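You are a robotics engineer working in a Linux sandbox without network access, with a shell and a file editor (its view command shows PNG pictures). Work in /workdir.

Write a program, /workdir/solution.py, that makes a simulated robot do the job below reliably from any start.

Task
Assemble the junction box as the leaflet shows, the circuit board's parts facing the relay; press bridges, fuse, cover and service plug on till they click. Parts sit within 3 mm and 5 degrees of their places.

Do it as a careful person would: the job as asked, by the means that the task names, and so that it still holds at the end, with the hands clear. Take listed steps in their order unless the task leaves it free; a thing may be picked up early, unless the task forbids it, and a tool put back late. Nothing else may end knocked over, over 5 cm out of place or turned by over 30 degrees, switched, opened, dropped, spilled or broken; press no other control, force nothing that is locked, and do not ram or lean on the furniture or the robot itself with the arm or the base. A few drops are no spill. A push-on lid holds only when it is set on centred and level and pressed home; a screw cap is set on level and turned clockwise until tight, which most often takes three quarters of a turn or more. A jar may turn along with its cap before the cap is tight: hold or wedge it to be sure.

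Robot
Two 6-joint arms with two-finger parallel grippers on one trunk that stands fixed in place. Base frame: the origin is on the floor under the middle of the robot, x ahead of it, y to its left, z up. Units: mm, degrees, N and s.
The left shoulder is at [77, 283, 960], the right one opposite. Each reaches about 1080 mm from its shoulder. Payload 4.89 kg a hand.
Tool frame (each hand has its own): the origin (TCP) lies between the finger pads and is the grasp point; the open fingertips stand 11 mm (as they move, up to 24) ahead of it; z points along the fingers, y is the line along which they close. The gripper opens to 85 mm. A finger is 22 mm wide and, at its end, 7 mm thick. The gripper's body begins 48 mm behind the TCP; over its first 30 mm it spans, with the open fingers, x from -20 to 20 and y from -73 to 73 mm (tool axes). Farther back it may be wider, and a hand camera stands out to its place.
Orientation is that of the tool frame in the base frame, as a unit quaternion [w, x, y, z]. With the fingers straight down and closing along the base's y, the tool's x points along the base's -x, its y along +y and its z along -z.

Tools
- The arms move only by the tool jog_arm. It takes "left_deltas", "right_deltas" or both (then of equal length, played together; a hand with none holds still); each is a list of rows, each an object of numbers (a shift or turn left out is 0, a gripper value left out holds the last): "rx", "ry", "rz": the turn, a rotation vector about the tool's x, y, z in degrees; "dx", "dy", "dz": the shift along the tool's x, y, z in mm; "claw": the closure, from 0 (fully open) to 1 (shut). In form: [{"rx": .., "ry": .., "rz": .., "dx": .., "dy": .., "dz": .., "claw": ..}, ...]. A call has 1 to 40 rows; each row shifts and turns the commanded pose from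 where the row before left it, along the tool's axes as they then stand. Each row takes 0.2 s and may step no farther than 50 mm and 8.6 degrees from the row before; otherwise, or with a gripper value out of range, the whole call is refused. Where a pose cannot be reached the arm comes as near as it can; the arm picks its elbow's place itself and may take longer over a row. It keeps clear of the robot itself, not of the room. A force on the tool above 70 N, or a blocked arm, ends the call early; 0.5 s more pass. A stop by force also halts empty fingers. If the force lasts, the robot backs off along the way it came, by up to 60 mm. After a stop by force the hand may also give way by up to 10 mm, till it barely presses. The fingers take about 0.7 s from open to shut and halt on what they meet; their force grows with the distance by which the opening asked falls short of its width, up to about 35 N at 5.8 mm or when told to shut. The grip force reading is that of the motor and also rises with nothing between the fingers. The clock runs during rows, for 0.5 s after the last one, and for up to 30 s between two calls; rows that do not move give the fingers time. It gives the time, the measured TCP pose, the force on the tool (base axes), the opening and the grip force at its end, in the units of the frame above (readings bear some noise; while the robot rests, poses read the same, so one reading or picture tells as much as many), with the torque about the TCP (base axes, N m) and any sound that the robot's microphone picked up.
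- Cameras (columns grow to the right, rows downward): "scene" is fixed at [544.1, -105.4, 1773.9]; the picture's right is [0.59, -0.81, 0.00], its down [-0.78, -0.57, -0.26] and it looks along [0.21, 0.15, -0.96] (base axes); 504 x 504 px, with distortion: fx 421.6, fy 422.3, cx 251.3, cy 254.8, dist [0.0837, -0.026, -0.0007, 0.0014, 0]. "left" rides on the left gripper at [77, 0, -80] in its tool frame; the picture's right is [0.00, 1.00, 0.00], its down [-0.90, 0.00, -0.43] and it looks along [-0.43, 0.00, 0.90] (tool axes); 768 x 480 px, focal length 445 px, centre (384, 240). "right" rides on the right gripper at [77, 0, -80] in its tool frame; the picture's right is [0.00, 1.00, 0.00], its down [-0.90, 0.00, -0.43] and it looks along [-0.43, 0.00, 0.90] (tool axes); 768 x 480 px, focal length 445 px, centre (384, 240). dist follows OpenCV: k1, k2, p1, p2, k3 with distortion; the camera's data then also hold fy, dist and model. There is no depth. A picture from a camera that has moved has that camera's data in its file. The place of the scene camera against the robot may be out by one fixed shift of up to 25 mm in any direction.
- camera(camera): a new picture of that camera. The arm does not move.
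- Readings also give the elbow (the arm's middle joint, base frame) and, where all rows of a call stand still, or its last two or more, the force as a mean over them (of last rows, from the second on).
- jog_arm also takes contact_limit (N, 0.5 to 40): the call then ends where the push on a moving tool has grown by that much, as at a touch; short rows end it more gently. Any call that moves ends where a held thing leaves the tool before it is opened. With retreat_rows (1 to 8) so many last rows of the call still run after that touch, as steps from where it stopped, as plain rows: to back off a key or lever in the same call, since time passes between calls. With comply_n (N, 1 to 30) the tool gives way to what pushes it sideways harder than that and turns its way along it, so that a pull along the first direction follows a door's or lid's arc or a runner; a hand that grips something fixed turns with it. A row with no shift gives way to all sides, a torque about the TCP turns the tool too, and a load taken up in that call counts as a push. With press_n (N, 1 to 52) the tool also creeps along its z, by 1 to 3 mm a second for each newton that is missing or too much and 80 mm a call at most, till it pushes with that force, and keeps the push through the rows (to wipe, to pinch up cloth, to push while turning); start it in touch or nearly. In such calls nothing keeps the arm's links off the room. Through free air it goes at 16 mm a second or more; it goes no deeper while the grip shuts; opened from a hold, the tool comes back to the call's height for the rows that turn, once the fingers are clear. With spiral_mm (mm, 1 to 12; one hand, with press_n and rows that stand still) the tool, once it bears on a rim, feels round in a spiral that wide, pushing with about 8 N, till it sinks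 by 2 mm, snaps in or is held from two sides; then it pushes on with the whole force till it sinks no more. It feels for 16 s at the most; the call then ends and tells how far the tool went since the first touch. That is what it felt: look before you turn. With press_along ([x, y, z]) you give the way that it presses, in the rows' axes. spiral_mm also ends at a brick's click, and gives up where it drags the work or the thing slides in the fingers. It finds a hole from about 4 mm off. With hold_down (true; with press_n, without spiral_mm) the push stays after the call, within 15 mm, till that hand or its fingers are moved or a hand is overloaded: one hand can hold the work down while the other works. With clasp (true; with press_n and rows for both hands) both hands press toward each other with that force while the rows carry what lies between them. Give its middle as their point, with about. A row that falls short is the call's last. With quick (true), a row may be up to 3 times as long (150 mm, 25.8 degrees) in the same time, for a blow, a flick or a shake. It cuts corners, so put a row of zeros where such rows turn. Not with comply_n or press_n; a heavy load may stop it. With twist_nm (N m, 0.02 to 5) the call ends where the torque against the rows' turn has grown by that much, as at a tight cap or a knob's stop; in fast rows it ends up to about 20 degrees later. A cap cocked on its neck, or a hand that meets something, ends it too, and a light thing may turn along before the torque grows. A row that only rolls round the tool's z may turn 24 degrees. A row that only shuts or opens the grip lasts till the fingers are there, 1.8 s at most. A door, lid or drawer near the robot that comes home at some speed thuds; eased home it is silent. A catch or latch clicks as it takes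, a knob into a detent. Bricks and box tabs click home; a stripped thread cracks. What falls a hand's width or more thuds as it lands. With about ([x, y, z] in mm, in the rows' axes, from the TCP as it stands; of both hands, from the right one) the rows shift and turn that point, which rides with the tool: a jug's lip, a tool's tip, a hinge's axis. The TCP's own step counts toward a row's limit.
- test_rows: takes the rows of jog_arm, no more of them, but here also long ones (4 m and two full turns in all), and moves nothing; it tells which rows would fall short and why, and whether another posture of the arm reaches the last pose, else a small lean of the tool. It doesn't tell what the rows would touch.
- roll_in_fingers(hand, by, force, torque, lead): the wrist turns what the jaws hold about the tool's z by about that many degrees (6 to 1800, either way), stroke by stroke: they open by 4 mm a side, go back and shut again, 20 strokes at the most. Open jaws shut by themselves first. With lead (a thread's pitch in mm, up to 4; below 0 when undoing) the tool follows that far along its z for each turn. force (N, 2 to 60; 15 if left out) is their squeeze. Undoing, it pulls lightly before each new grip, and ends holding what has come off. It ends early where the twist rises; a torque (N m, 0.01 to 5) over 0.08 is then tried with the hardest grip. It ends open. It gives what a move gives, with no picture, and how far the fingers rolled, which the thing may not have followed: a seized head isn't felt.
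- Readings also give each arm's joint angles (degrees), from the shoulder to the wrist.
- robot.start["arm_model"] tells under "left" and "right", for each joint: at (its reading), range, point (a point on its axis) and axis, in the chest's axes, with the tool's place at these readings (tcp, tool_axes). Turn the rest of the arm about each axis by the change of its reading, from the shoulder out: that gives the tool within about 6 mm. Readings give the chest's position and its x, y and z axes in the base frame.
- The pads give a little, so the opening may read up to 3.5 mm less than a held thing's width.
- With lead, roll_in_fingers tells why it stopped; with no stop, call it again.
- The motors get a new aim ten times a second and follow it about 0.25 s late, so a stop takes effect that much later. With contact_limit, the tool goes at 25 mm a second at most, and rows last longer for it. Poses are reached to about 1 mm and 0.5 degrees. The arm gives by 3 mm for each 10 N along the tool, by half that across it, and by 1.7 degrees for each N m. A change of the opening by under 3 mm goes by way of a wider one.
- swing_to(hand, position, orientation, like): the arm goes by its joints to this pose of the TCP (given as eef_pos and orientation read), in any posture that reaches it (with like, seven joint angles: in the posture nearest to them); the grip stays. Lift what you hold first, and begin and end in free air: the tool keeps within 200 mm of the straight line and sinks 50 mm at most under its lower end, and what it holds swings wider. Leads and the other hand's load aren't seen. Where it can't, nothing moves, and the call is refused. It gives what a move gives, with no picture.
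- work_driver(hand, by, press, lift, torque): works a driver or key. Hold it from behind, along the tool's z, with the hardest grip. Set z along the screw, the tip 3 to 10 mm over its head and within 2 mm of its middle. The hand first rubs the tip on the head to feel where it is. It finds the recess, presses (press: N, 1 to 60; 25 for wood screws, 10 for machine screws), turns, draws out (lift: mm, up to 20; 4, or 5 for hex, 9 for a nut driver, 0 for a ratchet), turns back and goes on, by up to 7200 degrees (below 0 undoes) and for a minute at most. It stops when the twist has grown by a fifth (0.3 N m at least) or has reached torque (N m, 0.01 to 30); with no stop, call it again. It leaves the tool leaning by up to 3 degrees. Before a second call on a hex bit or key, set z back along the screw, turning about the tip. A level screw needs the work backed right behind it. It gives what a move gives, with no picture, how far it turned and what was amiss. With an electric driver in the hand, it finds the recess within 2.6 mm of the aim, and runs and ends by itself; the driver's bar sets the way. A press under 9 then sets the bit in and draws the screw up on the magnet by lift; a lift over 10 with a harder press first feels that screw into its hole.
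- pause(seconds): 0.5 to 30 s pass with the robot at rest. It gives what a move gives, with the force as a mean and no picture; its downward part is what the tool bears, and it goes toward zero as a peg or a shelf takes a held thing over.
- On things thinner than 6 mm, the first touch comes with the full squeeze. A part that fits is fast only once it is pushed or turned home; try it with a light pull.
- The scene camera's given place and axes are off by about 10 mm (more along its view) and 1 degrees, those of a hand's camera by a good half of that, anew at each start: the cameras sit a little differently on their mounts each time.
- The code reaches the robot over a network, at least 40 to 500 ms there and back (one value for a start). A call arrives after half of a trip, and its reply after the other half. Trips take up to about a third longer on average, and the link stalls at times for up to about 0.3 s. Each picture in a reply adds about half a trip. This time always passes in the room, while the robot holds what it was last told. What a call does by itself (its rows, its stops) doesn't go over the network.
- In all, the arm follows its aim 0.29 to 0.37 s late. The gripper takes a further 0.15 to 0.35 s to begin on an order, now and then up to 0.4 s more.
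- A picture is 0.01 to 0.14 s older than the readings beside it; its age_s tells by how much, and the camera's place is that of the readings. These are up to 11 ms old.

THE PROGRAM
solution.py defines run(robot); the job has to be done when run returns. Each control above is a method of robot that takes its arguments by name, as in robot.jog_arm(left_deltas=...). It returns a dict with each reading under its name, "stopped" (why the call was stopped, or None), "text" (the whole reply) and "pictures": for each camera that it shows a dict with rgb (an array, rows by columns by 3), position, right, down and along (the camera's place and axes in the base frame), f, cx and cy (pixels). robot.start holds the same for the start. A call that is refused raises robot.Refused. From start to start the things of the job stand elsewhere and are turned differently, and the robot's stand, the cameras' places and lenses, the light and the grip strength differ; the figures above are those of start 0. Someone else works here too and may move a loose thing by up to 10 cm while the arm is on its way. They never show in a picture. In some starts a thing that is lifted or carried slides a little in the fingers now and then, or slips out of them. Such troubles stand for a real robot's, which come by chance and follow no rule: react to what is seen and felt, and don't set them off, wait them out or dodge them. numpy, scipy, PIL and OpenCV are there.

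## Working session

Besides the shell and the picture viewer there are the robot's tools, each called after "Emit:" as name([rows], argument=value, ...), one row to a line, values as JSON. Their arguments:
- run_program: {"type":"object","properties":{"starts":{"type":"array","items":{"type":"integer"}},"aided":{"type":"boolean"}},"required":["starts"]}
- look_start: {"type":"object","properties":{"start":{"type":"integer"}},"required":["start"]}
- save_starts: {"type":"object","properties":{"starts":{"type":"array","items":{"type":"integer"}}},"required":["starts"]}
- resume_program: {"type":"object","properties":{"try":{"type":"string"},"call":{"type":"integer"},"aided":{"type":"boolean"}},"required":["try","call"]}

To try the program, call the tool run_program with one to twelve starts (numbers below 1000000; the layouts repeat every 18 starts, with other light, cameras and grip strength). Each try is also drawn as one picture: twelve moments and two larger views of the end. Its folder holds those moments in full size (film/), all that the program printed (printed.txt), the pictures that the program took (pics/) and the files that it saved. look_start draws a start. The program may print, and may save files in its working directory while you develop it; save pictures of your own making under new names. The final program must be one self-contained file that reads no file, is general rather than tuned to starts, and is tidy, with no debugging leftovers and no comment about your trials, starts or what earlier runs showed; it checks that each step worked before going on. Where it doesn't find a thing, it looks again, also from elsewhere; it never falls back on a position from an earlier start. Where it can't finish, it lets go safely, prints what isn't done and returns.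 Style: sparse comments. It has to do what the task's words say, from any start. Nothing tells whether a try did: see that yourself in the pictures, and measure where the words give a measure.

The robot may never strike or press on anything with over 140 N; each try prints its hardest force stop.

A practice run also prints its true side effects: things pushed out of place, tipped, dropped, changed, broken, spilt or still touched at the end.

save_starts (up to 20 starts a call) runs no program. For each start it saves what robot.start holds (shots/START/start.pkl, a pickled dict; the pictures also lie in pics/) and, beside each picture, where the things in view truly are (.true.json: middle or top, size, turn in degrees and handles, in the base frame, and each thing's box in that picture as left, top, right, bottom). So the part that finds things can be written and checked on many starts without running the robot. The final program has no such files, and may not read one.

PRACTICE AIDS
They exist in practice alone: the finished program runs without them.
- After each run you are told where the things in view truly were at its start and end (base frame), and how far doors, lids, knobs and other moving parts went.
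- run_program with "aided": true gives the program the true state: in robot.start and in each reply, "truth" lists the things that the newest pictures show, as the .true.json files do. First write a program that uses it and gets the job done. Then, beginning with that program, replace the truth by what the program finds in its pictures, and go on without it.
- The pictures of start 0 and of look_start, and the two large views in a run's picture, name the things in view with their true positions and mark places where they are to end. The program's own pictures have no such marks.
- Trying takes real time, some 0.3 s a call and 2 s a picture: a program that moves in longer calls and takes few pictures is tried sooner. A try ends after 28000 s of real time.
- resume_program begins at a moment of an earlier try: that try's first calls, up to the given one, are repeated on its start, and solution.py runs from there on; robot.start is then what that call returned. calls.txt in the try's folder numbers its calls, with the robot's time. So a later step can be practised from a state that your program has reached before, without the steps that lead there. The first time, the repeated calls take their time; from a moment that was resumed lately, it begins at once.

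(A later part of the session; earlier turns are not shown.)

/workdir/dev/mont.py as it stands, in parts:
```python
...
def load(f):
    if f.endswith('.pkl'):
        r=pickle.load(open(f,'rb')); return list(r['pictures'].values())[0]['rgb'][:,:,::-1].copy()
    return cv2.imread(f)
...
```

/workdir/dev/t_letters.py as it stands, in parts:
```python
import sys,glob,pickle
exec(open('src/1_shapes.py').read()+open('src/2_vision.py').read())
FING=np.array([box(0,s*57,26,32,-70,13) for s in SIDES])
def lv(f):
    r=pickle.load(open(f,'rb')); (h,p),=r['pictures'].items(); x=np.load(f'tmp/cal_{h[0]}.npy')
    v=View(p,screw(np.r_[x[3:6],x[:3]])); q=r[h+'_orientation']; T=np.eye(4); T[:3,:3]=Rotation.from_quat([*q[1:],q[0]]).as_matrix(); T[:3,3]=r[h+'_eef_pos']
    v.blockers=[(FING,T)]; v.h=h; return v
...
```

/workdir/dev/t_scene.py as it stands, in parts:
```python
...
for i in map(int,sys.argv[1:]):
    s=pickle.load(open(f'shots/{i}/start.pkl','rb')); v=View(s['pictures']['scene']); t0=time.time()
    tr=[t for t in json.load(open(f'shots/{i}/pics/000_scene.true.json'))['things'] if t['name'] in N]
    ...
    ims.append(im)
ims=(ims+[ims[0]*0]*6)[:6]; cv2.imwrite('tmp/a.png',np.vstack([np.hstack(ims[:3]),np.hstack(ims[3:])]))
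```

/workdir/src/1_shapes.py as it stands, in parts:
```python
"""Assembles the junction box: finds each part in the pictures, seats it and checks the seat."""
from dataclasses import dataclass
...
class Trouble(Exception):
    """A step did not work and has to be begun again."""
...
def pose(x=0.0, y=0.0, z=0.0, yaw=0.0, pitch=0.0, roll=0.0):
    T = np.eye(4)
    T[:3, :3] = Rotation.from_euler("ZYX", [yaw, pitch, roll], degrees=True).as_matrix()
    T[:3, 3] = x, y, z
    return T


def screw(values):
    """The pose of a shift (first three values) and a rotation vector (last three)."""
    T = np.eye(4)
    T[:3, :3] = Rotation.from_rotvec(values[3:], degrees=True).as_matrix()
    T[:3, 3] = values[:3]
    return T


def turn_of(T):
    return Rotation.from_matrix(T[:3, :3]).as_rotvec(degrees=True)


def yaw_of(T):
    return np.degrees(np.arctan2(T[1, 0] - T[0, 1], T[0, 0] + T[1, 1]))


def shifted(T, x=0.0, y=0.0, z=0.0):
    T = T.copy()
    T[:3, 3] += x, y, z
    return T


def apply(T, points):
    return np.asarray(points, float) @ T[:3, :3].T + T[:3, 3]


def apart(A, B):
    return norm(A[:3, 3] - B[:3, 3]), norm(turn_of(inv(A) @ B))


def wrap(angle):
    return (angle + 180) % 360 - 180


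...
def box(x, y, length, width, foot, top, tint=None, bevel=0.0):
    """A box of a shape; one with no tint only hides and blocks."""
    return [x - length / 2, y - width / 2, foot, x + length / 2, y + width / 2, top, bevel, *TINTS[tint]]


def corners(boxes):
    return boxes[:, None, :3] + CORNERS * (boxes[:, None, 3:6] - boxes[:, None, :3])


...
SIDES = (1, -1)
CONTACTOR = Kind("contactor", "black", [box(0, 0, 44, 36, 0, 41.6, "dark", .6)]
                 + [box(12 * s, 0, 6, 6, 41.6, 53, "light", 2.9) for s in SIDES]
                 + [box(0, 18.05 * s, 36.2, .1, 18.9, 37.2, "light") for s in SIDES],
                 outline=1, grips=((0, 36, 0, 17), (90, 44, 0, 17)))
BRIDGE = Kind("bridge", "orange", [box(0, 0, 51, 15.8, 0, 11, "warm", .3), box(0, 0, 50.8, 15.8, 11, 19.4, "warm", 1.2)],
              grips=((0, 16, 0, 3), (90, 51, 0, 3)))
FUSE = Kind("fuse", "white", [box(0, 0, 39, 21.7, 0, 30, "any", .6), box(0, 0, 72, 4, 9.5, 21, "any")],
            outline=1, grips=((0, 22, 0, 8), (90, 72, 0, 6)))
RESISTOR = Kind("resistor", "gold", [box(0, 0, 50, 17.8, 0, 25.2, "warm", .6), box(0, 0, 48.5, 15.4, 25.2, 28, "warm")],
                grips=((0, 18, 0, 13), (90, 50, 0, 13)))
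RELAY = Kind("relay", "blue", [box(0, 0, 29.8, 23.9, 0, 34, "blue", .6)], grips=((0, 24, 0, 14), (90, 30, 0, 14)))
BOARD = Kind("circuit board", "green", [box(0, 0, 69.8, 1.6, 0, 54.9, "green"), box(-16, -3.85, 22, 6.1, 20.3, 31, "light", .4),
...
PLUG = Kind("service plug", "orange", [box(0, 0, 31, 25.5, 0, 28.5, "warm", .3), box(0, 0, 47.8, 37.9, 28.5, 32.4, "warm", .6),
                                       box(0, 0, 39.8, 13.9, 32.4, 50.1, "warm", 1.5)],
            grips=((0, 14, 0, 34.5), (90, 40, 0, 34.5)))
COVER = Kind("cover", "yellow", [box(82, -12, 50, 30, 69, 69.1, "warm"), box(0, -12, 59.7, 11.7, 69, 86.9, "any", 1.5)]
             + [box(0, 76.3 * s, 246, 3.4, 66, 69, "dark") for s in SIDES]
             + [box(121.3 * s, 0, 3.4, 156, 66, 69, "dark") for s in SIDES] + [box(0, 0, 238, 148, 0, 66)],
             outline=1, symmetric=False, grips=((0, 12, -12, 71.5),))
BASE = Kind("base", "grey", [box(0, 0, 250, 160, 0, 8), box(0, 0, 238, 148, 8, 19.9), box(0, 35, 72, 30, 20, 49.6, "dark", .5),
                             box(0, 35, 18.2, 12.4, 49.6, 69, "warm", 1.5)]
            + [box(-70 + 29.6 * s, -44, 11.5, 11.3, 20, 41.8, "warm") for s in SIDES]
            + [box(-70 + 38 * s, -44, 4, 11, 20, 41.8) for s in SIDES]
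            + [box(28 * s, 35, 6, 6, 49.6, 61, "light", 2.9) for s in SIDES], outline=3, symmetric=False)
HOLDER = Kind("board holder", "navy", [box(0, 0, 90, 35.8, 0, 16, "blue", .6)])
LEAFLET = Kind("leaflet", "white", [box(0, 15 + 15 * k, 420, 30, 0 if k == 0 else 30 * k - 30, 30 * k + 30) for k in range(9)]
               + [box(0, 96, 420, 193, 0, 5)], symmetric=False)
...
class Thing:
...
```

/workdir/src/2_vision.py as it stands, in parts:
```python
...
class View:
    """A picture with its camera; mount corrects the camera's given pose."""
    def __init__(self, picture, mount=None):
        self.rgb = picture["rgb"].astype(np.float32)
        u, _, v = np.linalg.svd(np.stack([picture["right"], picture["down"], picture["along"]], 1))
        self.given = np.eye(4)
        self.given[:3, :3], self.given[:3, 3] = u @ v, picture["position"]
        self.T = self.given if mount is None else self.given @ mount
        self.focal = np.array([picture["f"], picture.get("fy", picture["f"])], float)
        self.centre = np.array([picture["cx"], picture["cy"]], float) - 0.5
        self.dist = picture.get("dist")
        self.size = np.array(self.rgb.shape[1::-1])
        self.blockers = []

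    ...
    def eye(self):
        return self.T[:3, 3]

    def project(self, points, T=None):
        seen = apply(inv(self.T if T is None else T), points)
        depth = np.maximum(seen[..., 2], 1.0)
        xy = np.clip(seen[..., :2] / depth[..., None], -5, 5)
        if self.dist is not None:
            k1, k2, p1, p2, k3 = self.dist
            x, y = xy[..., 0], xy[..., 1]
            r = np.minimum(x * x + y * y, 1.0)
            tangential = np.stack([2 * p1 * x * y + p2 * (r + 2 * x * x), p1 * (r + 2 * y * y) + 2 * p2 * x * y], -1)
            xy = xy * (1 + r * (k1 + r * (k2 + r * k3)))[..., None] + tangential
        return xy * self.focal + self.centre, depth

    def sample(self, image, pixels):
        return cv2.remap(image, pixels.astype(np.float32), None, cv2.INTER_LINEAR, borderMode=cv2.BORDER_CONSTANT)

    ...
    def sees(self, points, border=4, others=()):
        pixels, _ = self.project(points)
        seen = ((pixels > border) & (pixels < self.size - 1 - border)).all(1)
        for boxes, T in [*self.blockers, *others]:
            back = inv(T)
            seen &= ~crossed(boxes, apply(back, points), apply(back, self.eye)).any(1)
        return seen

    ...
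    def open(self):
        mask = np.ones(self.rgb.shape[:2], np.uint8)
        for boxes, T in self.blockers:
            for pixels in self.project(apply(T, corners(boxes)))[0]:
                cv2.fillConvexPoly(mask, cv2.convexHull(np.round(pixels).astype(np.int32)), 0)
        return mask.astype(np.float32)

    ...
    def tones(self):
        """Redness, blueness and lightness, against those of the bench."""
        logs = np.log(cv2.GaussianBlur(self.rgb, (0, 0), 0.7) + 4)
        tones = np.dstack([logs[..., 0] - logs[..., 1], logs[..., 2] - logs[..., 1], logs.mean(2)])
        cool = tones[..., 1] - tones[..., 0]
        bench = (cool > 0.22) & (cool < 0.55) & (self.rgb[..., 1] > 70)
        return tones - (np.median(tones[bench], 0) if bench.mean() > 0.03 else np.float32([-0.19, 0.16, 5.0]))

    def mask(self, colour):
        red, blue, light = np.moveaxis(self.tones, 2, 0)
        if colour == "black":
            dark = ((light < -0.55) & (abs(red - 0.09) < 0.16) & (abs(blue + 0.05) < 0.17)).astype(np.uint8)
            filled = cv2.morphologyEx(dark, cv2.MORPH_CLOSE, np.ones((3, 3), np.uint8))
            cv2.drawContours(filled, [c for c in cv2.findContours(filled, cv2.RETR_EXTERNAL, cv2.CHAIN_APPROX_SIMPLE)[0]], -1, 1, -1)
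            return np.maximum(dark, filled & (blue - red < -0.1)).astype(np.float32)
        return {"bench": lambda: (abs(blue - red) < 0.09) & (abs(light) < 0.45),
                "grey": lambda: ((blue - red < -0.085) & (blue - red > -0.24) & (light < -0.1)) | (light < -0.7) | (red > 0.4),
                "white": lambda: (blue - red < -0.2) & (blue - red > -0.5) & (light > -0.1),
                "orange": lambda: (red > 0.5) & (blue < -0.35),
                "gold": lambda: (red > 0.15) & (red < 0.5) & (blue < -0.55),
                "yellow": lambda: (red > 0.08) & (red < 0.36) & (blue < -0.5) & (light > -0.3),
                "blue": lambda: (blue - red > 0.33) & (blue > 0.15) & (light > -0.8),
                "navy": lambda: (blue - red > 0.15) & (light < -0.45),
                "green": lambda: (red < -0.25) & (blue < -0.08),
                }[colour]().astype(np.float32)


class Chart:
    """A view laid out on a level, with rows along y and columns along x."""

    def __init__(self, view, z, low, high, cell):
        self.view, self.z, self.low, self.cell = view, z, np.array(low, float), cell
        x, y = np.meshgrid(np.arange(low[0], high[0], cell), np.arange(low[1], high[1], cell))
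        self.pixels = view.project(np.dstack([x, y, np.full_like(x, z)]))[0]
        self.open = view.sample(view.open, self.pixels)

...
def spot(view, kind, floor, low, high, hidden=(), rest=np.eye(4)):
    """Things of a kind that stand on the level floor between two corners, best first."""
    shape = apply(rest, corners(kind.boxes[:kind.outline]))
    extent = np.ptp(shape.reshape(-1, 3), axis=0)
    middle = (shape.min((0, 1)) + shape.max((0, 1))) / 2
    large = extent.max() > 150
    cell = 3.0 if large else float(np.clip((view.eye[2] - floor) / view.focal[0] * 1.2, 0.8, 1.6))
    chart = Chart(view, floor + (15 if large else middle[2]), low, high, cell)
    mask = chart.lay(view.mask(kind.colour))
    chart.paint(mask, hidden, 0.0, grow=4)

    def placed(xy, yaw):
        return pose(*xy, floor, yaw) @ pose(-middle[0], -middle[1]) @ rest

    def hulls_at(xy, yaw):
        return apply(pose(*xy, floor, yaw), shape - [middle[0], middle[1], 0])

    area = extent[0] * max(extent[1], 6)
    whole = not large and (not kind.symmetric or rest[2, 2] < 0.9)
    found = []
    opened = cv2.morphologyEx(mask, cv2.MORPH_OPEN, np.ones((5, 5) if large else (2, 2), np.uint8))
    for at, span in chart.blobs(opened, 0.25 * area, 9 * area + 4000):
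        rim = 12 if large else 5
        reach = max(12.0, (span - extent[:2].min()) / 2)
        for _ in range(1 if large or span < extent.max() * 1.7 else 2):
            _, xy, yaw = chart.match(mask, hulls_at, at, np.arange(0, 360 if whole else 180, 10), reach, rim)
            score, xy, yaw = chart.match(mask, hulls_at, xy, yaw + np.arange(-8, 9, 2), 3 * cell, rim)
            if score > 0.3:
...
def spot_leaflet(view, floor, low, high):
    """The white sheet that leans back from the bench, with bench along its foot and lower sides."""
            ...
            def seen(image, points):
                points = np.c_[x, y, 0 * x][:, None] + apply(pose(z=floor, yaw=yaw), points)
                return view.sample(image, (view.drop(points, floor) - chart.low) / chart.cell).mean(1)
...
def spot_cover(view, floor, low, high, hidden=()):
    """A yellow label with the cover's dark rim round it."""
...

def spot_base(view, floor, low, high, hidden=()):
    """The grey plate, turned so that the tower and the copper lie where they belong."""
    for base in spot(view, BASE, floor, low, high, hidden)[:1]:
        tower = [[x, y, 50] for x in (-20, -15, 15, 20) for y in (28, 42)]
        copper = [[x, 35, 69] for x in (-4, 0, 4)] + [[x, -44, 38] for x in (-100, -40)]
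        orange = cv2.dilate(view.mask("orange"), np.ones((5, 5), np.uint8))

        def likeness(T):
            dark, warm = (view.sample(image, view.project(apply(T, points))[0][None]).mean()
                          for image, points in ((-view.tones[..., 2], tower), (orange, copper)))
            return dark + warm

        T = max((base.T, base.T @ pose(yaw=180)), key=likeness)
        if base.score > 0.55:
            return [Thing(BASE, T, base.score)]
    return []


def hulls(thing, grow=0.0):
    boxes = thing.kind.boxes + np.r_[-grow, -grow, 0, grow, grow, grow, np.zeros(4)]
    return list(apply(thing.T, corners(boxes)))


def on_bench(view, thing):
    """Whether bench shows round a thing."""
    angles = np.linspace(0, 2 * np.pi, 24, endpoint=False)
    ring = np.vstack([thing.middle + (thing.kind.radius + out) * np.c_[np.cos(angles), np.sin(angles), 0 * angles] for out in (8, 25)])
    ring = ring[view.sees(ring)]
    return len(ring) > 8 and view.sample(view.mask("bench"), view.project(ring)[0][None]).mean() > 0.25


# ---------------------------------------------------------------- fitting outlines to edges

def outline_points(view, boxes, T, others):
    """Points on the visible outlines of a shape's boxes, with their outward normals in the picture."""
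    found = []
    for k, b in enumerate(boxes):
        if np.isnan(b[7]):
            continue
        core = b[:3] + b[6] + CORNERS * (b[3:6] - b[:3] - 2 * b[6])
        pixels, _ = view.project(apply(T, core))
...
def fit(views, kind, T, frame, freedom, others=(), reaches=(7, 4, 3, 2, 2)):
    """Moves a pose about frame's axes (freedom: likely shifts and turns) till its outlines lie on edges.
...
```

```bash
cd /workdir
python3 - <<'EOF'
import pickle,numpy as np,cv2
ims=[];S=set()
for i in range(78):
    s=pickle.load(open(f'shots/{i}/start.pkl','rb'))
    for h in('left','right'):
        p=s['pictures'][h]; S.add((h,p['f'],p['cx'],p['cy'],p['rgb'].shape,'dist' in p,tuple((np.round((p['position']-s[h+'_eef_pos'])/5)*5+0).tolist()),tuple(np.round(p['along'],1)+0),tuple(s[h+'_orientation']),tuple(np.round(s['chest position'],-1)+0)))
    if i>=18:
        im=cv2.resize(s['pictures']['left']['rgb'][:,:,::-1],(192,120),interpolation=cv2.INTER_AREA); cv2.putText(im,str(i),(2,14),0,.5,(0,0,255)); ims.append(im)
print(str(S).replace('np.float64',''))
ims+=[ims[0]*0]*4
cv2.imwrite('tmp/a.png',np.vstack([np.hstack(ims[r*8:r*8+8]) for r in range(8)]))
EOF
```

```text
{('right', 445.0, 384.0, 240.0, (480, 768, 3), False, (-75.0, 0.0, 80.0), ((0.4), (0.0), (-0.9)), (0.001, 0.0, 1.0, -0.002), ((0.0), (0.0), (960.0))), ('right', 445.0, 384.0, 240.0, (480, 768, 3), False, (-75.0, 0.0, 80.0), ((0.4), (0.0), (-0.9)), (0.0, 0.001, 1.0, 0.0), ((0.0), (0.0), (960.0))), ('left', 445.0, 384.0, 240.0, (480, 768, 3), False, (-80.0, 0.0, 80.0), ((0.4), (0.0), (-0.9)), (0.0, 0.0, 1.0, 0.0), ((0.0), (0.0), (960.0))), ('right', 445.0, 384.0, 240.0, (480, 768, 3), False, (-80.0, 0.0, 80.0), ((0.4), (0.0), (-0.9)), (0.001, 0.0, 1.0, -0.002), ((0.0), (0.0), (960.0))), ('right', 445.0, 384.0,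 240.0, (480, 768, 3), False, (-75.0, 0.0, 80.0), ((0.4), (0.0), (-0.9)), (0.0, 0.0, 1.0, 0.0), ((0.0), (0.0), (960.0))), ('right', 445.0, 384.0, 240.0, (480, 768, 3), False, (-80.0, 0.0, 80.0), ((0.4), (0.0), (-0.9)), (0.0, 0.0, 1.0, 0.0), ((0.0), (0.0), (960.0))), ('left', 445.0, 384.0, 240.0, (480, 768, 3), False, (-75.0, 0.0, 75.0), ((0.4), (0.0), (-0.9)), (0.0, 0.0, 1.0, 0.0), ((0.0), (0.0), (960.0))), ('left', 445.0, 384.0, 240.0, (480, 768, 3), False, (-75.0, 0.0, 80.0), ((0.4), (0.0), (-0.9)), (0.0, 0.0, 1.0, 0.0), ((0.0), (0.0), (960.0))), ('right', 445.0, 384.0, 240.0, (480, 768, 3), False, (-75.0, 0.0, 80.0), ((0.4), (0.0), (-0.9)), (0.0, 0.0, 1.0, -0.001), ((0.0), (0.0), (960.0))), ('right', 445.0, 384.0, 240.0, (480, 768, 3), False, (-75.0, 0.0, 80.0), ((0.4), (0.0), (-0.9)), (-0.001, -0.001, 1.0, 0.001), ((0.0), (0.0), (960.0)))}
```

View /workdir/tmp/a.png

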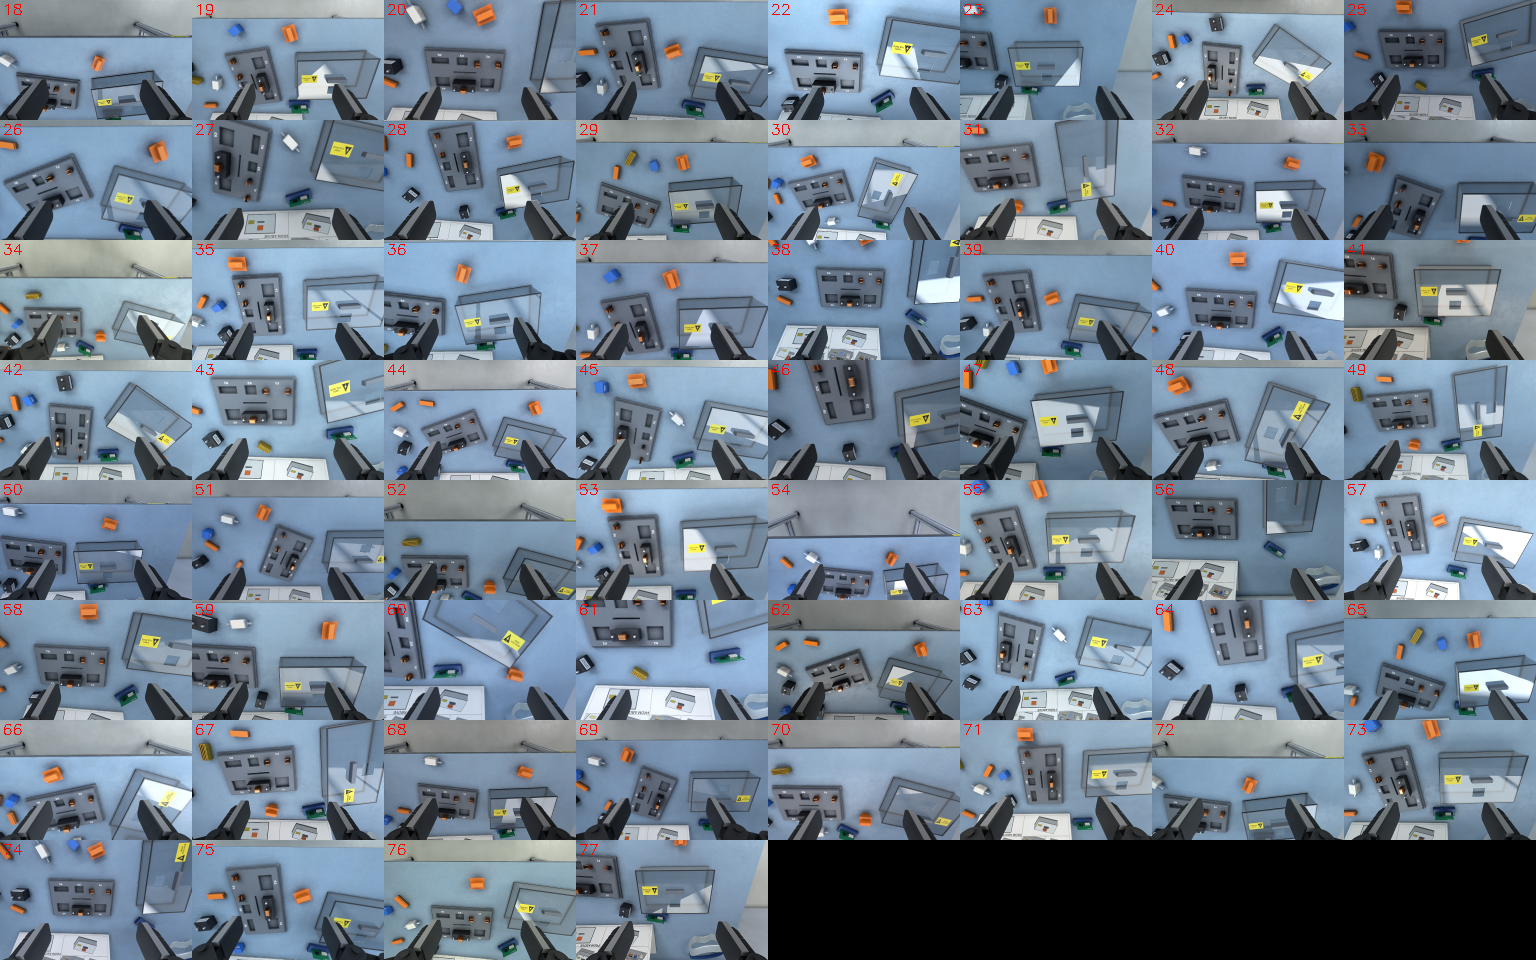

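```bash
cd /workdir; python3 - <<'EOF'
s=open('src/2_vision.py').read()
a=s.index("        self.focal = np.array"); b=s.index("        self.size =")
s=s[:a]+'''        self.focal = picture["f"]
        self.centre = np.array([picture["cx"], picture["cy"]], float) - 0.5
'''+s[b:]
a=s.index("        xy = np.clip(seen"); b=s.index("    def sample")
s=s[:a]+"        return np.clip(seen[..., :2] / depth[..., None], -5, 5) * self.focal + self.centre, depth\n\n"+s[b:]
s=s.replace("view.focal[0]","view.focal")
a=s.index("        cool = tones"); b=s.index("    def mask")
s=s[:a]+'''        small = cv2.resize(tones, None, fx=0.25, fy=0.25, interpolation=cv2.INTER_AREA)
        cool = small[..., 1] - small[..., 0]
        lit = (self.open[2::4, 2::4] > 0) & (small[..., 2] > 3.9)
        levels = np.arange(-0.2, 0.7, 0.01)
        shares = np.array([np.mean(np.exp(-0.5 * ((cool[lit] - level) / 0.025) ** 2)) for level in levels])
        peaks = [k for k in range(1, len(levels) - 1) if shares[k - 1] <= shares[k] > max(shares[k + 1], 0.06)]
        bench = lit & (abs(cool - levels[peaks[-1] if peaks else shares.argmax()]) < 0.07)
        usual = np.median(small[bench], 0)
        weight = (bench & (abs(small[..., 2] - usual[2]) < 0.4)).astype(np.float32)[..., None]
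        local = (cv2.GaussianBlur(small * weight, (0, 0), 14) + 0.02 * usual) / (cv2.GaussianBlur(weight, (0, 0), 14)[..., None] + 0.02)
        return tones - cv2.resize(local, tuple(self.size))

'''+s[b:]
open('src/2_vision.py','w').write(s)
EOF
cat > dev/t_scene.py <<'EOF'
import sys,glob,pickle,json,time,collections
exec(open('src/1_shapes.py').read()+open('src/2_vision.py').read())
N={'junction box base':BASE,'black contactor':CONTACTOR,'blue relay':RELAY,'gold resistor':RESISTOR,'green circuit board':HOLDER,'white fuse':FUSE,'copper bridge':BRIDGE,'clear cover':COVER,'orange service plug':PLUG}
FING=np.array([box(0,s*56,28,34,-70,14) for s in SIDES])
low,high=np.array([330.,-750]),np.array([1200.,750]); ims=[]; SC=collections.defaultdict(list); FP=collections.defaultdict(list)
for a in sys.argv[1:]:
  i=int(a.rstrip('lr'))
  for h in ('left','right'):
    if a[-1] in 'lr' and a[-1]!=h[0]: continue
    s=pickle.load(open(f'shots/{i}/start.pkl','rb')); v=View(s['pictures'][h]); t0=time.time()
    v.blockers=[(FING,pose(*s[h+'_eef_pos'],pitch=180))]
    tr=[t for t in json.load(open(f'shots/{i%18}/pics/000_scene.true.json'))['things'] if t['name'] in N]
    F=spot_leaflet(v,740,low,high); hid=[h for t in F for h in hulls(t,10)]
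    F+=spot_base(v,740,low,high,hid); F+=spot_cover(v,740,low,high,hid)
    hid=[h for t in F for h in hulls(t,3)]+[h for t in tr if N[t['name']] in(BASE,COVER) for h in hulls(Thing(N[t['name']],pose(*t['centre'][:2],740,t['yaw'])),8)]
    for k in (CONTACTOR,BRIDGE,FUSE,RESISTOR,RELAY,PLUG,HOLDER): F+=[t for t in spot(v,k,740,low,high,hid) if on_bench(v,t)]
    msg=[]; used=set()
    for t in tr:
        k=N[t['name']]; c=[f for f in F if f.kind is k]; T=pose(*t['centre'][:2],740,t['yaw'])
        vis=v.sees(apply(T,k.points[:8] if k is COVER else k.points)).mean()>(0.75 if k is BASE else .99)
        f=min(c,key=lambda f:norm(f.T[:2,3]-t['centre'][:2]),default=None)
        if f is None or norm(f.T[:2,3]-t['centre'][:2])>35:
            if vis: msg.append(f'MISS {k.name}')
            continue
        e=f.T[:2,3]-t['centre'][:2]; used.add(f)
        dy=wrap(yaw_of(f.T)-t['yaw']); dy=wrap(dy*2)/2 if k.symmetric else dy
        if vis: SC[k.name].append(f.score)
        if vis and (norm(e)>22 or abs(dy)>12 or f.score<.45): msg.append(f'{k.name[:5]} {norm(e):.0f} {dy:.0f} s{f.score:.2f}')
    for f in F:
        if f not in used: FP[f.kind.name].append(f.score)
    if msg: print(i,h[0],*msg,end=' | ')
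    im=s['pictures'][h]['rgb'][:,:,::-1].copy()
    for f in F:
        for hh in hulls(f)[:9 if f.kind is LEAFLET else 3]: cv2.polylines(im,[cv2.convexHull(v.project(hh)[0].round().astype(np.int32))],True,(0,255,0) if f in used else (0,0,255))
    ims.append(im)
print()
for k in FP|SC: print(k,len(SC[k]),np.percentile(SC[k] or [0],[0,5,50]).round(2),'FP',len(FP[k]),np.percentile(FP[k] or [0],[50,90,100]).round(2))
ims=(ims+[ims[0]*0]*6)[:6]; cv2.imwrite('tmp/a.png',np.vstack([np.hstack(ims[k:k+2]) for k in (0,2,4)]))
EOF
export OMP_NUM_THREADS=1 OPENBLAS_NUM_THREADS=1; (timeout 570 python3 dev/t_scene.py $(seq 18 47) > tmp/o1.txt 2>&1 &  timeout 570 python3 dev/t_scene.py $(seq 48 77) > tmp/o2.txt 2>&1; wait); cat tmp/o1.txt tmp/o2.txt
```

```text
18 l MISS board holder | 18 r relay 18 -66 s0.42 fuse 30 1 s0.60 | 19 l MISS board holder | 21 l board 21 -41 s0.50 | 21 r conta 9 1 s0.37 | 22 r MISS contactor MISS relay | 23 l board 32 -1 s0.37 | 28 l board 30 -60 s0.47 | 29 l MISS board holder | 30 l MISS board holder | 30 r conta 14 -57 s0.35 | 31 l board 16 47 s0.46 | 31 r resis 7 -14 s0.57 fuse 8 14 s0.61 | 32 l MISS board holder | 36 l MISS board holder | 37 l MISS board holder | 39 l board 25 -43 s0.55 | 41 l board 33 -1 s0.42 | 42 l base 8 179 s0.77 | 42 r fuse 14 -31 s0.57 | 47 l board 29 -6 s0.31 | 
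bridge 53 [0.69 0.71 0.77] FP 25 [0.57 0.61 0.66]
service plug 20 [0.8  0.83 0.9 ] FP 64 [0.4  0.46 0.49]
fuse 15 [0.57 0.58 0.73] FP 84 [0.44 0.54 0.67]
board holder 14 [0.31 0.35 0.51] FP 6 [0.43 0.58 0.6 ]
leaflet 0 [0. 0. 0.] FP 7 [0.57 0.75 0.89]
relay 25 [0.42 0.53 0.76] FP 2 [0.31 0.32 0.32]
contactor 38 [0.35 0.5  0.77] FP 2 [0.39 0.39 0.39]
cover 21 [0.54 0.58 0.71] FP 0 [0. 0. 0.]
base 17 [0.61 0.63 0.77] FP 0 [0. 0. 0.]
resistor 24 [0.57 0.68 0.77] FP 0 [0. 0. 0.]
49 l board 13 45 s0.47 | 49 r relay 6 1 s0.44 | 50 l MISS board holder | 51 r conta 12 -2 s0.33 | 53 r conta 14 -75 s0.45 | 54 l cover 5 0 s0.37 | 54 r conta 9 78 s0.65 fuse 35 -1 s0.64 | 55 r conta 10 89 s0.48 | 57 r bridg 8 -4 s0.32 | 59 l MISS board holder | 60 r base 27 -3 s0.65 | 62 r conta 28 50 s0.34 | 64 r MISS contactor | 65 l MISS board holder | 68 l MISS board holder | 68 r conta 25 0 s0.82 relay 24 -1 s0.66 | 70 r conta 5 3 s0.34 | 73 l board 27 1 s0.45 | 73 r conta 5 -89 s0.68 | 77 l board 21 -9 s0.34 | 
bridge 53 [0.32 0.69 0.78] FP 27 [0.58 0.62 0.64]
fuse 18 [0.52 0.52 0.67] FP 80 [0.43 0.54 0.67]
board holder 11 [0.34 0.39 0.5 ] FP 5 [0.4  0.48 0.52]
service plug 22 [0.81 0.85 0.89] FP 56 [0.38 0.46 0.5 ]
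leaflet 0 [0. 0. 0.] FP 8 [0.55 0.74 0.84]
contactor 39 [0.33 0.34 0.74] FP 6 [0.37 0.49 0.53]
relay 21 [0.44 0.54 0.69] FP 3 [0.34 0.41 0.43]
resistor 26 [0.56 0.67 0.79] FP 1 [0.3 0.3 0.3]
cover 20 [0.37 0.49 0.72] FP 0 [0. 0. 0.]
base 19 [0.57 0.6  0.8 ] FP 0 [0. 0. 0.]
```

```bash
cd /workdir; python3 dev/t_scene.py 18r 22r 30r 62r 42l 21l >/dev/null
```

```text
(no output)
```

View /workdir/tmp/a.png

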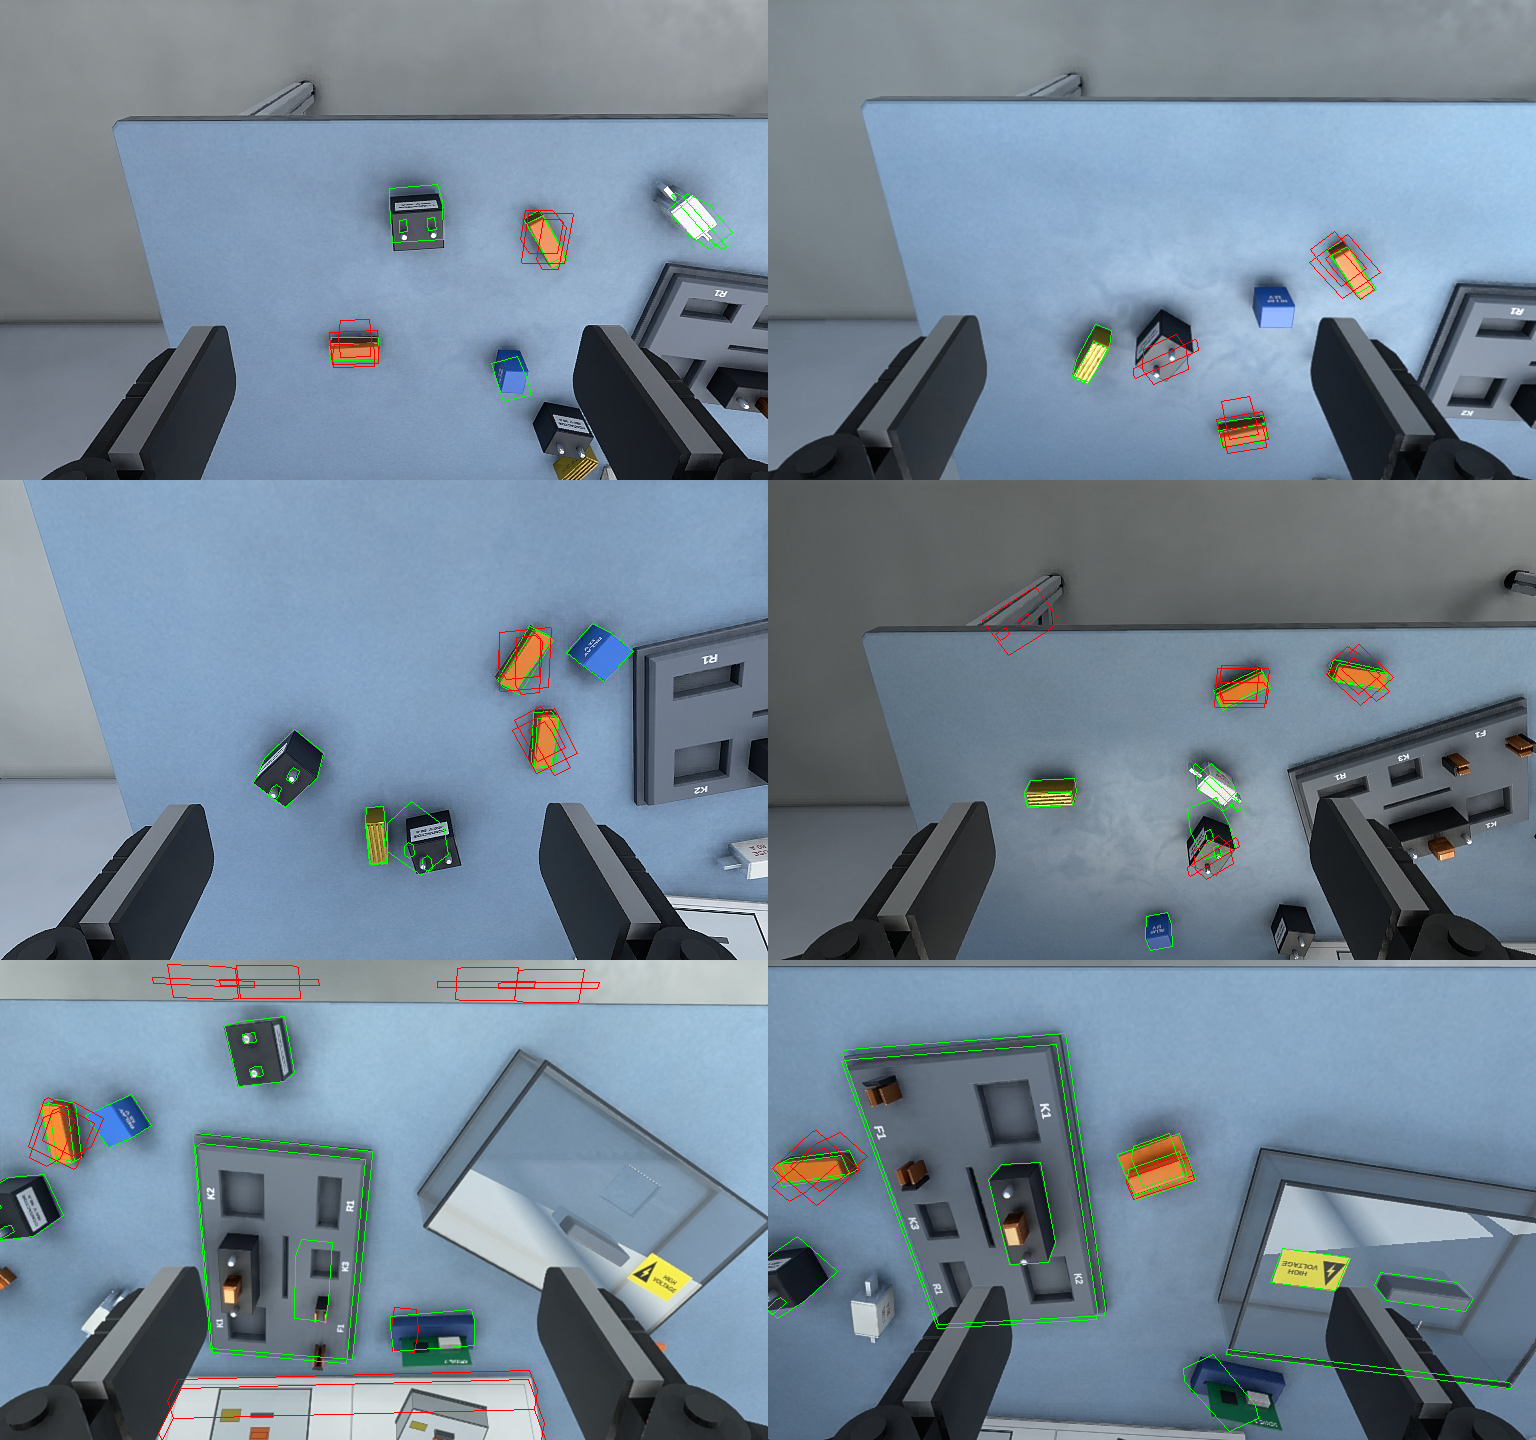

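```bash
cd /workdir; python3 - <<'EOF'
s=open('src/2_vision.py').read()
a=s.index("    def mask(self, colour):"); b=s.index("class Chart")
s=s[:a]+'''    def mask(self, colour):
        red, blue, light = np.moveaxis(self.tones, 2, 0)
        cool = blue - red
        plain = (cool < -0.09) & (cool > -0.5)
        return {"bench": lambda: (abs(cool) < 0.09) & (abs(light) < 0.45),
                "grey": lambda: (plain & (light < -0.05)) | (light < -0.7) | (red > 0.4),
                "black": lambda: plain | ((light < -0.8) & (abs(cool + 0.1) < 0.3)),
                "white": lambda: (cool < -0.14) & (cool > -0.5) & (light > -0.35),
                "orange": lambda: (red > 0.42 - 0.25 * np.clip(light * 3, 0, 1)) & (blue < -0.3) & (red > -0.42 * blue),
                "gold": lambda: (red > 0.1) & (red < 0.5) & (blue < -0.45) & (red < -0.6 * blue),
                "yellow": lambda: (red > 0.05) & (red < 0.36) & (blue < -0.4) & (light > -0.3),
                "blue": lambda: (cool > 0.08) & (blue > 0.085),
                "green": lambda: (red < -0.15) & (blue < -0.08),
                "navy": lambda: ((cool > 0.12) & (blue > 0.085)) | ((red < -0.15) & (blue < -0.08)) | (light < -0.9),
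                }[colour]().astype(np.float32)

    def within(self, thing):
        """The tones of the pixels that a thing covers."""
        mask = np.zeros(self.open.shape, np.uint8)
        for pixels in self.project(apply(thing.T, corners(thing.kind.boxes[:thing.kind.outline])))[0]:
            cv2.fillConvexPoly(mask, cv2.convexHull(np.round(pixels).astype(np.int32)), 1)
        return self.tones[(mask > 0) & (self.open > 0)]


'''+s[b:]
a=s.index("def spot_base"); b=s.index("def hulls")
s=s[:a]+'''def spot_base(view, floor, low, high, hidden=()):
    """The grey plate, turned so that the tower and the copper lie where they belong."""
    tower = [[x, y, 50] for x in (-20, -15, 15, 20) for y in (28, 42)]
    copper = [[0, 35, 65], [-100, -44, 35], [-40, -44, 35]]
    warm = cv2.dilate((view.tones[..., 0] > 0.35).astype(np.float32), np.ones((21, 21), np.uint8))

    def likeness(T):
        return sum(view.sample(image, view.project(apply(T, points))[0][None]).mean()
                   for image, points in ((-view.tones[..., 2], tower), (2 * warm, copper)))

    return [Thing(BASE, max((base.T, base.T @ pose(yaw=180)), key=likeness), base.score)
            for base in spot(view, BASE, floor, low, high, hidden)[:1] if base.score > 0.5]


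def spot_parts(view, kinds, floor, low, high, hidden=(), others=()):
    """Small things on the bench; where two kinds claim a place, the likelier one has it."""
    found = []
    for kind in kinds:
        for thing in spot(view, kind, floor, low, high, hidden):
            if view.sees(apply(thing.T, kind.points)).mean() > 0.85 and on_bench(view, thing):
                thing.T, share = fit([view], kind, thing.T, thing.T, [4, 4, 0, 0, 0, 8], others)
                thing.score = (thing.score + share) / 2
                if thing.score > 0.45 and shaded_like(view, thing):
                    found.append(thing)
    kept = []
    for thing in sorted(found, key=lambda thing: -thing.score):
        if all(norm(thing.middle - other.middle) > (50 if HOLDER in (thing.kind, other.kind) else 21) for other in kept):
            kept.append(thing)
    return kept


def shaded_like(view, thing):
    """Tells apart the kinds that share a hue."""
    red, blue, light = view.within(thing).T
    if thing.kind is CONTACTOR:
        return np.mean(light < -0.6) > 0.12
    if thing.kind is FUSE:
        return np.mean(light < -0.6) < 0.08 and np.mean(light > 0.1) > 0.25
    green = np.mean((red < -0.15) & (blue < -0.08))
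    if thing.kind is RELAY:
        return green < 0.03 and np.mean(light > -0.55) > 0.25
    return thing.kind is not HOLDER or green > 0.02


'''+s[b:]
s=s.replace("    whole = not large and (not kind.symmetric or rest[2, 2] < 0.9)\n","    whole = rest[2, 2] < 0.9\n")
open('src/2_vision.py','w').write(s)
s=open('src/1_shapes.py').read()
s=s.replace('''[box(0, 0, 90, 35.8, 0, 16, "blue", .6)])''','''[box(0, 0, 90, 35.8, 0, 16, "blue", .6), box(0, 0, 70, 3, 16, 59)])''')
s=s.replace("grips=((0, 18, 0, 13), (90, 50, 0, 13))","grips=((0, 18, 0, 15), (90, 50, 0, 15))").replace("grips=((0, 24, 0, 14), (90, 30, 0, 14))","grips=((0, 24, 0, 15), (90, 30, 0, 15))")
open('src/1_shapes.py','w').write(s)
s=open('dev/t_scene.py').read()
s=s.replace("    for k in (CONTACTOR,BRIDGE,FUSE,RESISTOR,RELAY,PLUG,HOLDER): F+=[t for t in spot(v,k,740,low,high,hid) if on_bench(v,t)]","    F+=spot_parts(v,(CONTACTOR,BRIDGE,FUSE,RESISTOR,RELAY,PLUG,HOLDER),740,low,high,hid)")
open('dev/t_scene.py','w').write(s)
EOF
cat > src/3_arm.py <<'EOF'


# ---------------------------------------------------------------- the arms

CAMERA = np.array([[0, -0.903, -0.43, 77], [1, 0, 0, 0], [0, -0.43, 0.903, -80], [0, 0, 0, 1]], float)
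WIDEST = 85.0


def fingertip(gap):
    """How far the fingertips stand ahead of the TCP."""
    return 24 - 55 * (1 - np.sqrt(1 - ((gap / 2 - 5) / 57) ** 2))


def finger_boxes(gap):
    tip = fingertip(gap)
    return np.array([box(0, s * (gap / 2 + 4), 24, 9, tip - 40, tip + 1) for s in SIDES]
                    + [box(0, s * (gap / 2 + 13), 30, 26, tip - 75, tip - 24) for s in SIDES])


def hand_balls(gap):
    """Balls (x, y, z, radius) that cover the fingers, the gripper, its camera and the wrist."""
    tip = fingertip(gap)
    return np.array([[x, s * (gap / 2 + 3.7), tip - back, 3.8] for s in SIDES for x in (-7.5, 0, 7.5) for back in (3.8, 11, 19, 27)]
                    + [[x, s * (gap / 2 + 11), tip - back, 10] for s in SIDES for x in (-5, 5) for back in (35, 50)]
                    + [[0, y, -66, 21] for y in (-53, -26, 0, 26, 53)]
                    + [[86, 0, -96, 28], [55, 0, -105, 18], [0, 0, -110, 42], [0, 0, -160, 45], [0, 0, -205, 50], [0, 0, -255, 62]])


def downward(yaw, tilt=0.0):
    """The tool pointing down, leaning by tilt away from its camera."""
    return pose(yaw=yaw, pitch=180 - tilt)


def lean_and_yaw(T):
    axis = np.cross([0, 0, -1], T[:3, 2])
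    lean = axis / max(norm(axis), 1e-9) * np.degrees(np.arctan2(norm(axis), -T[2, 2]))
    return lean, yaw_of(screw([0, 0, 0, *-lean]) @ T @ downward(0))


class Arm:
    def __init__(self, robot, side, readings):
        self.robot, self.side, self.readings = robot, side, readings
        model = robot.start["arm_model"][side]
        points, axes = np.array(model["point"]), np.array(model["axis"])
        self.shoulder = points[0] + robot.start["chest position"]
        self.upper = norm(np.cross(points[3] - points[1], axes[1]))
        self.fore = norm(np.cross(points[4] - points[3], axes[1]))
        self.offset = (points[6] - points[0]) @ axes[1]
        self.wrist = abs((points[6] - points[5]) @ axes[5])
        self.length = (np.array(model["tcp"]) - points[5]) @ -np.array([0, 0, 1.0])
        self.outward = np.sign(self.shoulder[1])
        self.rest = pose(420, 480 * self.outward, 1080) @ downward(0)
        self.mount = np.eye(4)
        self.aim, self.doubt = self.T, 0.1
        self.claw = 0.0
        self.held = None        # a Thing in the tool's frame

    @property
    def T(self):
        w, x, y, z = self.readings[self.side + "_orientation"]
        return shifted(screw([0, 0, 0, *Rotation.from_quat([x, y, z, w]).as_rotvec(degrees=True)]), *self.readings[self.side + "_eef_pos"])

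    @property
    def gap(self):
        return self.readings[self.side + "_finger_gap"]

    @property
    def force(self):
        return np.array(self.readings[self.side + "_ft_force"])

    def posture(self, T):
        """The distance from shoulder to wrist, the last joint's angle and the arm's heading."""
        centre = T[:3, 3] - self.length * T[:3, 2] - self.shoulder
        heading = np.arctan2(centre[1], centre[0]) - np.arcsin(np.clip(self.offset / np.hypot(*centre[:2]), -1, 1))
        ahead = np.array([np.cos(heading), np.sin(heading), 0])
        link = np.cross(T[:3, 2], [-ahead[1], ahead[0], 0])
        link /= norm(link)
        wrist = centre - self.wrist * link
        return np.hypot(wrist @ ahead, wrist[2]), np.degrees(np.arctan2(-link @ T[:3, 1], -link @ T[:3, 0])), np.degrees(heading)

    def reaches(self, T, spare=0.0):
        stretch, roll, _ = self.posture(T)
        return 230 < stretch < self.upper + self.fore - 8 - spare and abs(roll) < 171 - spare / 2

    def line(self, A, B, shares):
        """Poses between two, turning the way round that the last joint allows."""
        (lean_a, yaw_a), (lean_b, yaw_b) = lean_and_yaw(A), lean_and_yaw(B)
        swing = sum(self.posture(B)[1:]) - sum(self.posture(A)[1:])
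        turn = swing + wrap(yaw_b - yaw_a - swing)
        return [screw([*(A[:3, 3] + s * (B[:3, 3] - A[:3, 3])), *(lean_a + s * (lean_b - lean_a))]) @ downward(yaw_a + s * turn)
                for s in shares]

    def steps(self, A, B, shift, turn):
        """How many steps of this size the line takes."""
        poses = self.line(A, B, np.linspace(0, 1, 5))
        return max(apart(A, B)[0] / shift, sum(apart(*pair)[1] for pair in zip(poses, poses[1:])) / turn)

    def call(self, rows, **options):
        reply = self.robot.jog_arm(**{self.side + "_deltas": rows}, **options)
        self.readings.update(reply)
        return reply

    def follow(self, poses, **options):
        """Runs through the poses; gives the reply of the last call."""
        while True:
            rows = []
            for T in poses[:40]:
                step = inv(self.aim) @ T
                rows.append(dict(zip(("dx", "dy", "dz", "rx", "ry", "rz"), map(float, [*step[:3, 3], *turn_of(step)]))))
                self.doubt += norm(step[:3, 3]) * 0.002
                self.aim = T
            reply, poses = self.call(rows, **options), poses[40:]
            if reply["stopped"] or apart(self.aim, self.T)[0] > 15:
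                self.aim, self.doubt = self.T, 3.0
                return reply
            if not poses:
                return reply

    def travel(self, waypoints, speed=40.0):
        poses, start = [], self.aim
        for goal in waypoints:
            count = int(self.steps(start, goal, speed, 7.5) + 3)
            pace = np.minimum(np.minimum(np.arange(count) + 1, (count - np.arange(count)) * 0.9), 3)
            poses += self.line(start, goal, np.cumsum(pace) / pace.sum())
            start = goal
        reply = self.follow(poses + poses[-1:])
        if reply["stopped"] or apart(start, self.T)[0] > 15:
            raise Trouble(f"the {self.side} arm was stopped: {reply['stopped']}")
        self.trust(1.2)

    def trust(self, scatter):
        """Draws the believed aim toward the measured pose, which scatters about the true aim."""
        share = self.doubt / (self.doubt + scatter ** 2)
        error = inv(self.aim) @ self.T
        self.aim = self.aim @ screw([*share * error[:3, 3], *max(share, 0.4) * turn_of(error)])
        self.doubt *= 1 - share

    def creep(self, goal, step, limit=None):
        """A slow straight move; with limit it ends at a touch of that force."""
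        count = int(self.steps(self.aim, goal, step, 2.0)) + 1
        reply = self.follow(self.line(self.aim, goal, np.arange(1, count + 1) / count), **({"contact_limit": limit} if limit else {}))
        return reply

    def open_to(self, gap):
        self.claw = float(np.clip(1 - gap / WIDEST, 0, 1))
        return self.call([{"claw": self.claw}])

    def look(self):
        picture = self.robot.camera(camera=self.side)["pictures"][self.side]
        view = View(picture, self.mount)
        view.tool = self.T
        view.blockers = [(finger_boxes(min(self.gap, WIDEST)), view.tool)]
        return view
EOF
cat > dev/e4.py <<'EOF'
import pickle
def run(robot):
    rd=dict(robot.start); L,R=Arm(robot,'left',rd),Arm(robot,'right',rd)
    print(L.upper,L.fore,L.offset,R.offset,L.wrist,L.length,L.posture(L.T),rd['left_joint angles'])
    def snap(a,name):
        r=robot.camera(camera=a.side); pickle.dump({**rd,**r},open(name+'.pkl','wb'))
    R.travel([pose(620,-130,1000)@downward(90)]); print(R.posture(R.T),rd['right_joint angles'])
    for nm,yaw in (('front',-90),('side',0)):
        R.travel([pose(620,-130,1000)@downward(yaw)])
        T=downward(-90,62); C=T@CAMERA; T[:3,3]=np.array([610,-130,1060])-C[:3,2]*330-C[:3,3]
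        L.travel([T])
        for g in (85,40,10):
            R.open_to(g); snap(L,f'{nm}_{g}')
            if nm=='front': snap(R,f'own_{g}')
    L.travel([L.rest])
    R.open_to(0)
    R.travel([pose(700,-450,790)@downward(0)])
    for step,lim in ((1,5),(2,5),(4,5),(1,20)):
        r=R.creep(pose(700,-450,755)@downward(0),step,lim); print(step,lim,r['stopped'],R.T[:3,3],R.force)
        if step==1: print(r['text'][-700:]); print([k for k in r if not k.startswith(('left','right'))])
        r=R.call([{}]*3); print('  rest',R.T[:3,3],R.force)
        a=R.aim.copy(); r=R.creep(shifted(a,z=15),3); print('  up',(R.T-R.aim)[:3,3].round(1)); 
        for k in range(3): r=R.creep(shifted(R.aim,z=3),3); print('  up',(R.T-R.aim)[:3,3].round(1))
        R.trust(0.5)
    for k in range(4):
        G=pose(700+k*3,-450,800+k)@downward(3); q=Rotation.from_matrix(G[:3,:3]).as_quat(); t0=rd['clock']
        r=robot.swing_to(hand='right',position=G[:3,3].tolist(),orientation=[q[3],*q[:3]],like=rd['right_joint angles']); rd.update(r); R.aim=G
        print('swing',(R.T-G)[:3,3].round(1),rd['clock']-t0)
        for k in range(2): r=R.creep(shifted(R.aim,z=3),3); print('  up',(R.T-R.aim)[:3,3].round(1))
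EOF
cat src/1_shapes.py src/2_vision.py src/3_arm.py dev/e4.py > solution.py
export OMP_NUM_THREADS=1 OPENBLAS_NUM_THREADS=1; (timeout 570 python3 dev/t_scene.py $(seq 18 47) > tmp/o1.txt 2>&1 &  timeout 570 python3 dev/t_scene.py $(seq 48 77) > tmp/o2.txt 2>&1; wait); cat tmp/o1.txt tmp/o2.txt
```

```text
Traceback (most recent call last):
  File "/workdir/dev/t_scene.py", line 2, in <module>
    exec(open('src/1_shapes.py').read()+open('src/2_vision.py').read())
    ~~~~^^^^^^^^^^^^^^^^^^^^^^^^^^^^^^^^^^^^^^^^^^^^^^^^^^^^^^^^^^^^^^^
  File "<string>", line 425
    area = extent[0] * max(extent[1], 6)
                                        ^
IndentationError: unindent does not match any outer indentation level
Traceback (most recent call last):
  File "/workdir/dev/t_scene.py", line 2, in <module>
    exec(open('src/1_shapes.py').read()+open('src/2_vision.py').read())
    ~~~~^^^^^^^^^^^^^^^^^^^^^^^^^^^^^^^^^^^^^^^^^^^^^^^^^^^^^^^^^^^^^^^
  File "<string>", line 425
    area = extent[0] * max(extent[1], 6)
                                        ^
IndentationError: unindent does not match any outer indentation level
```

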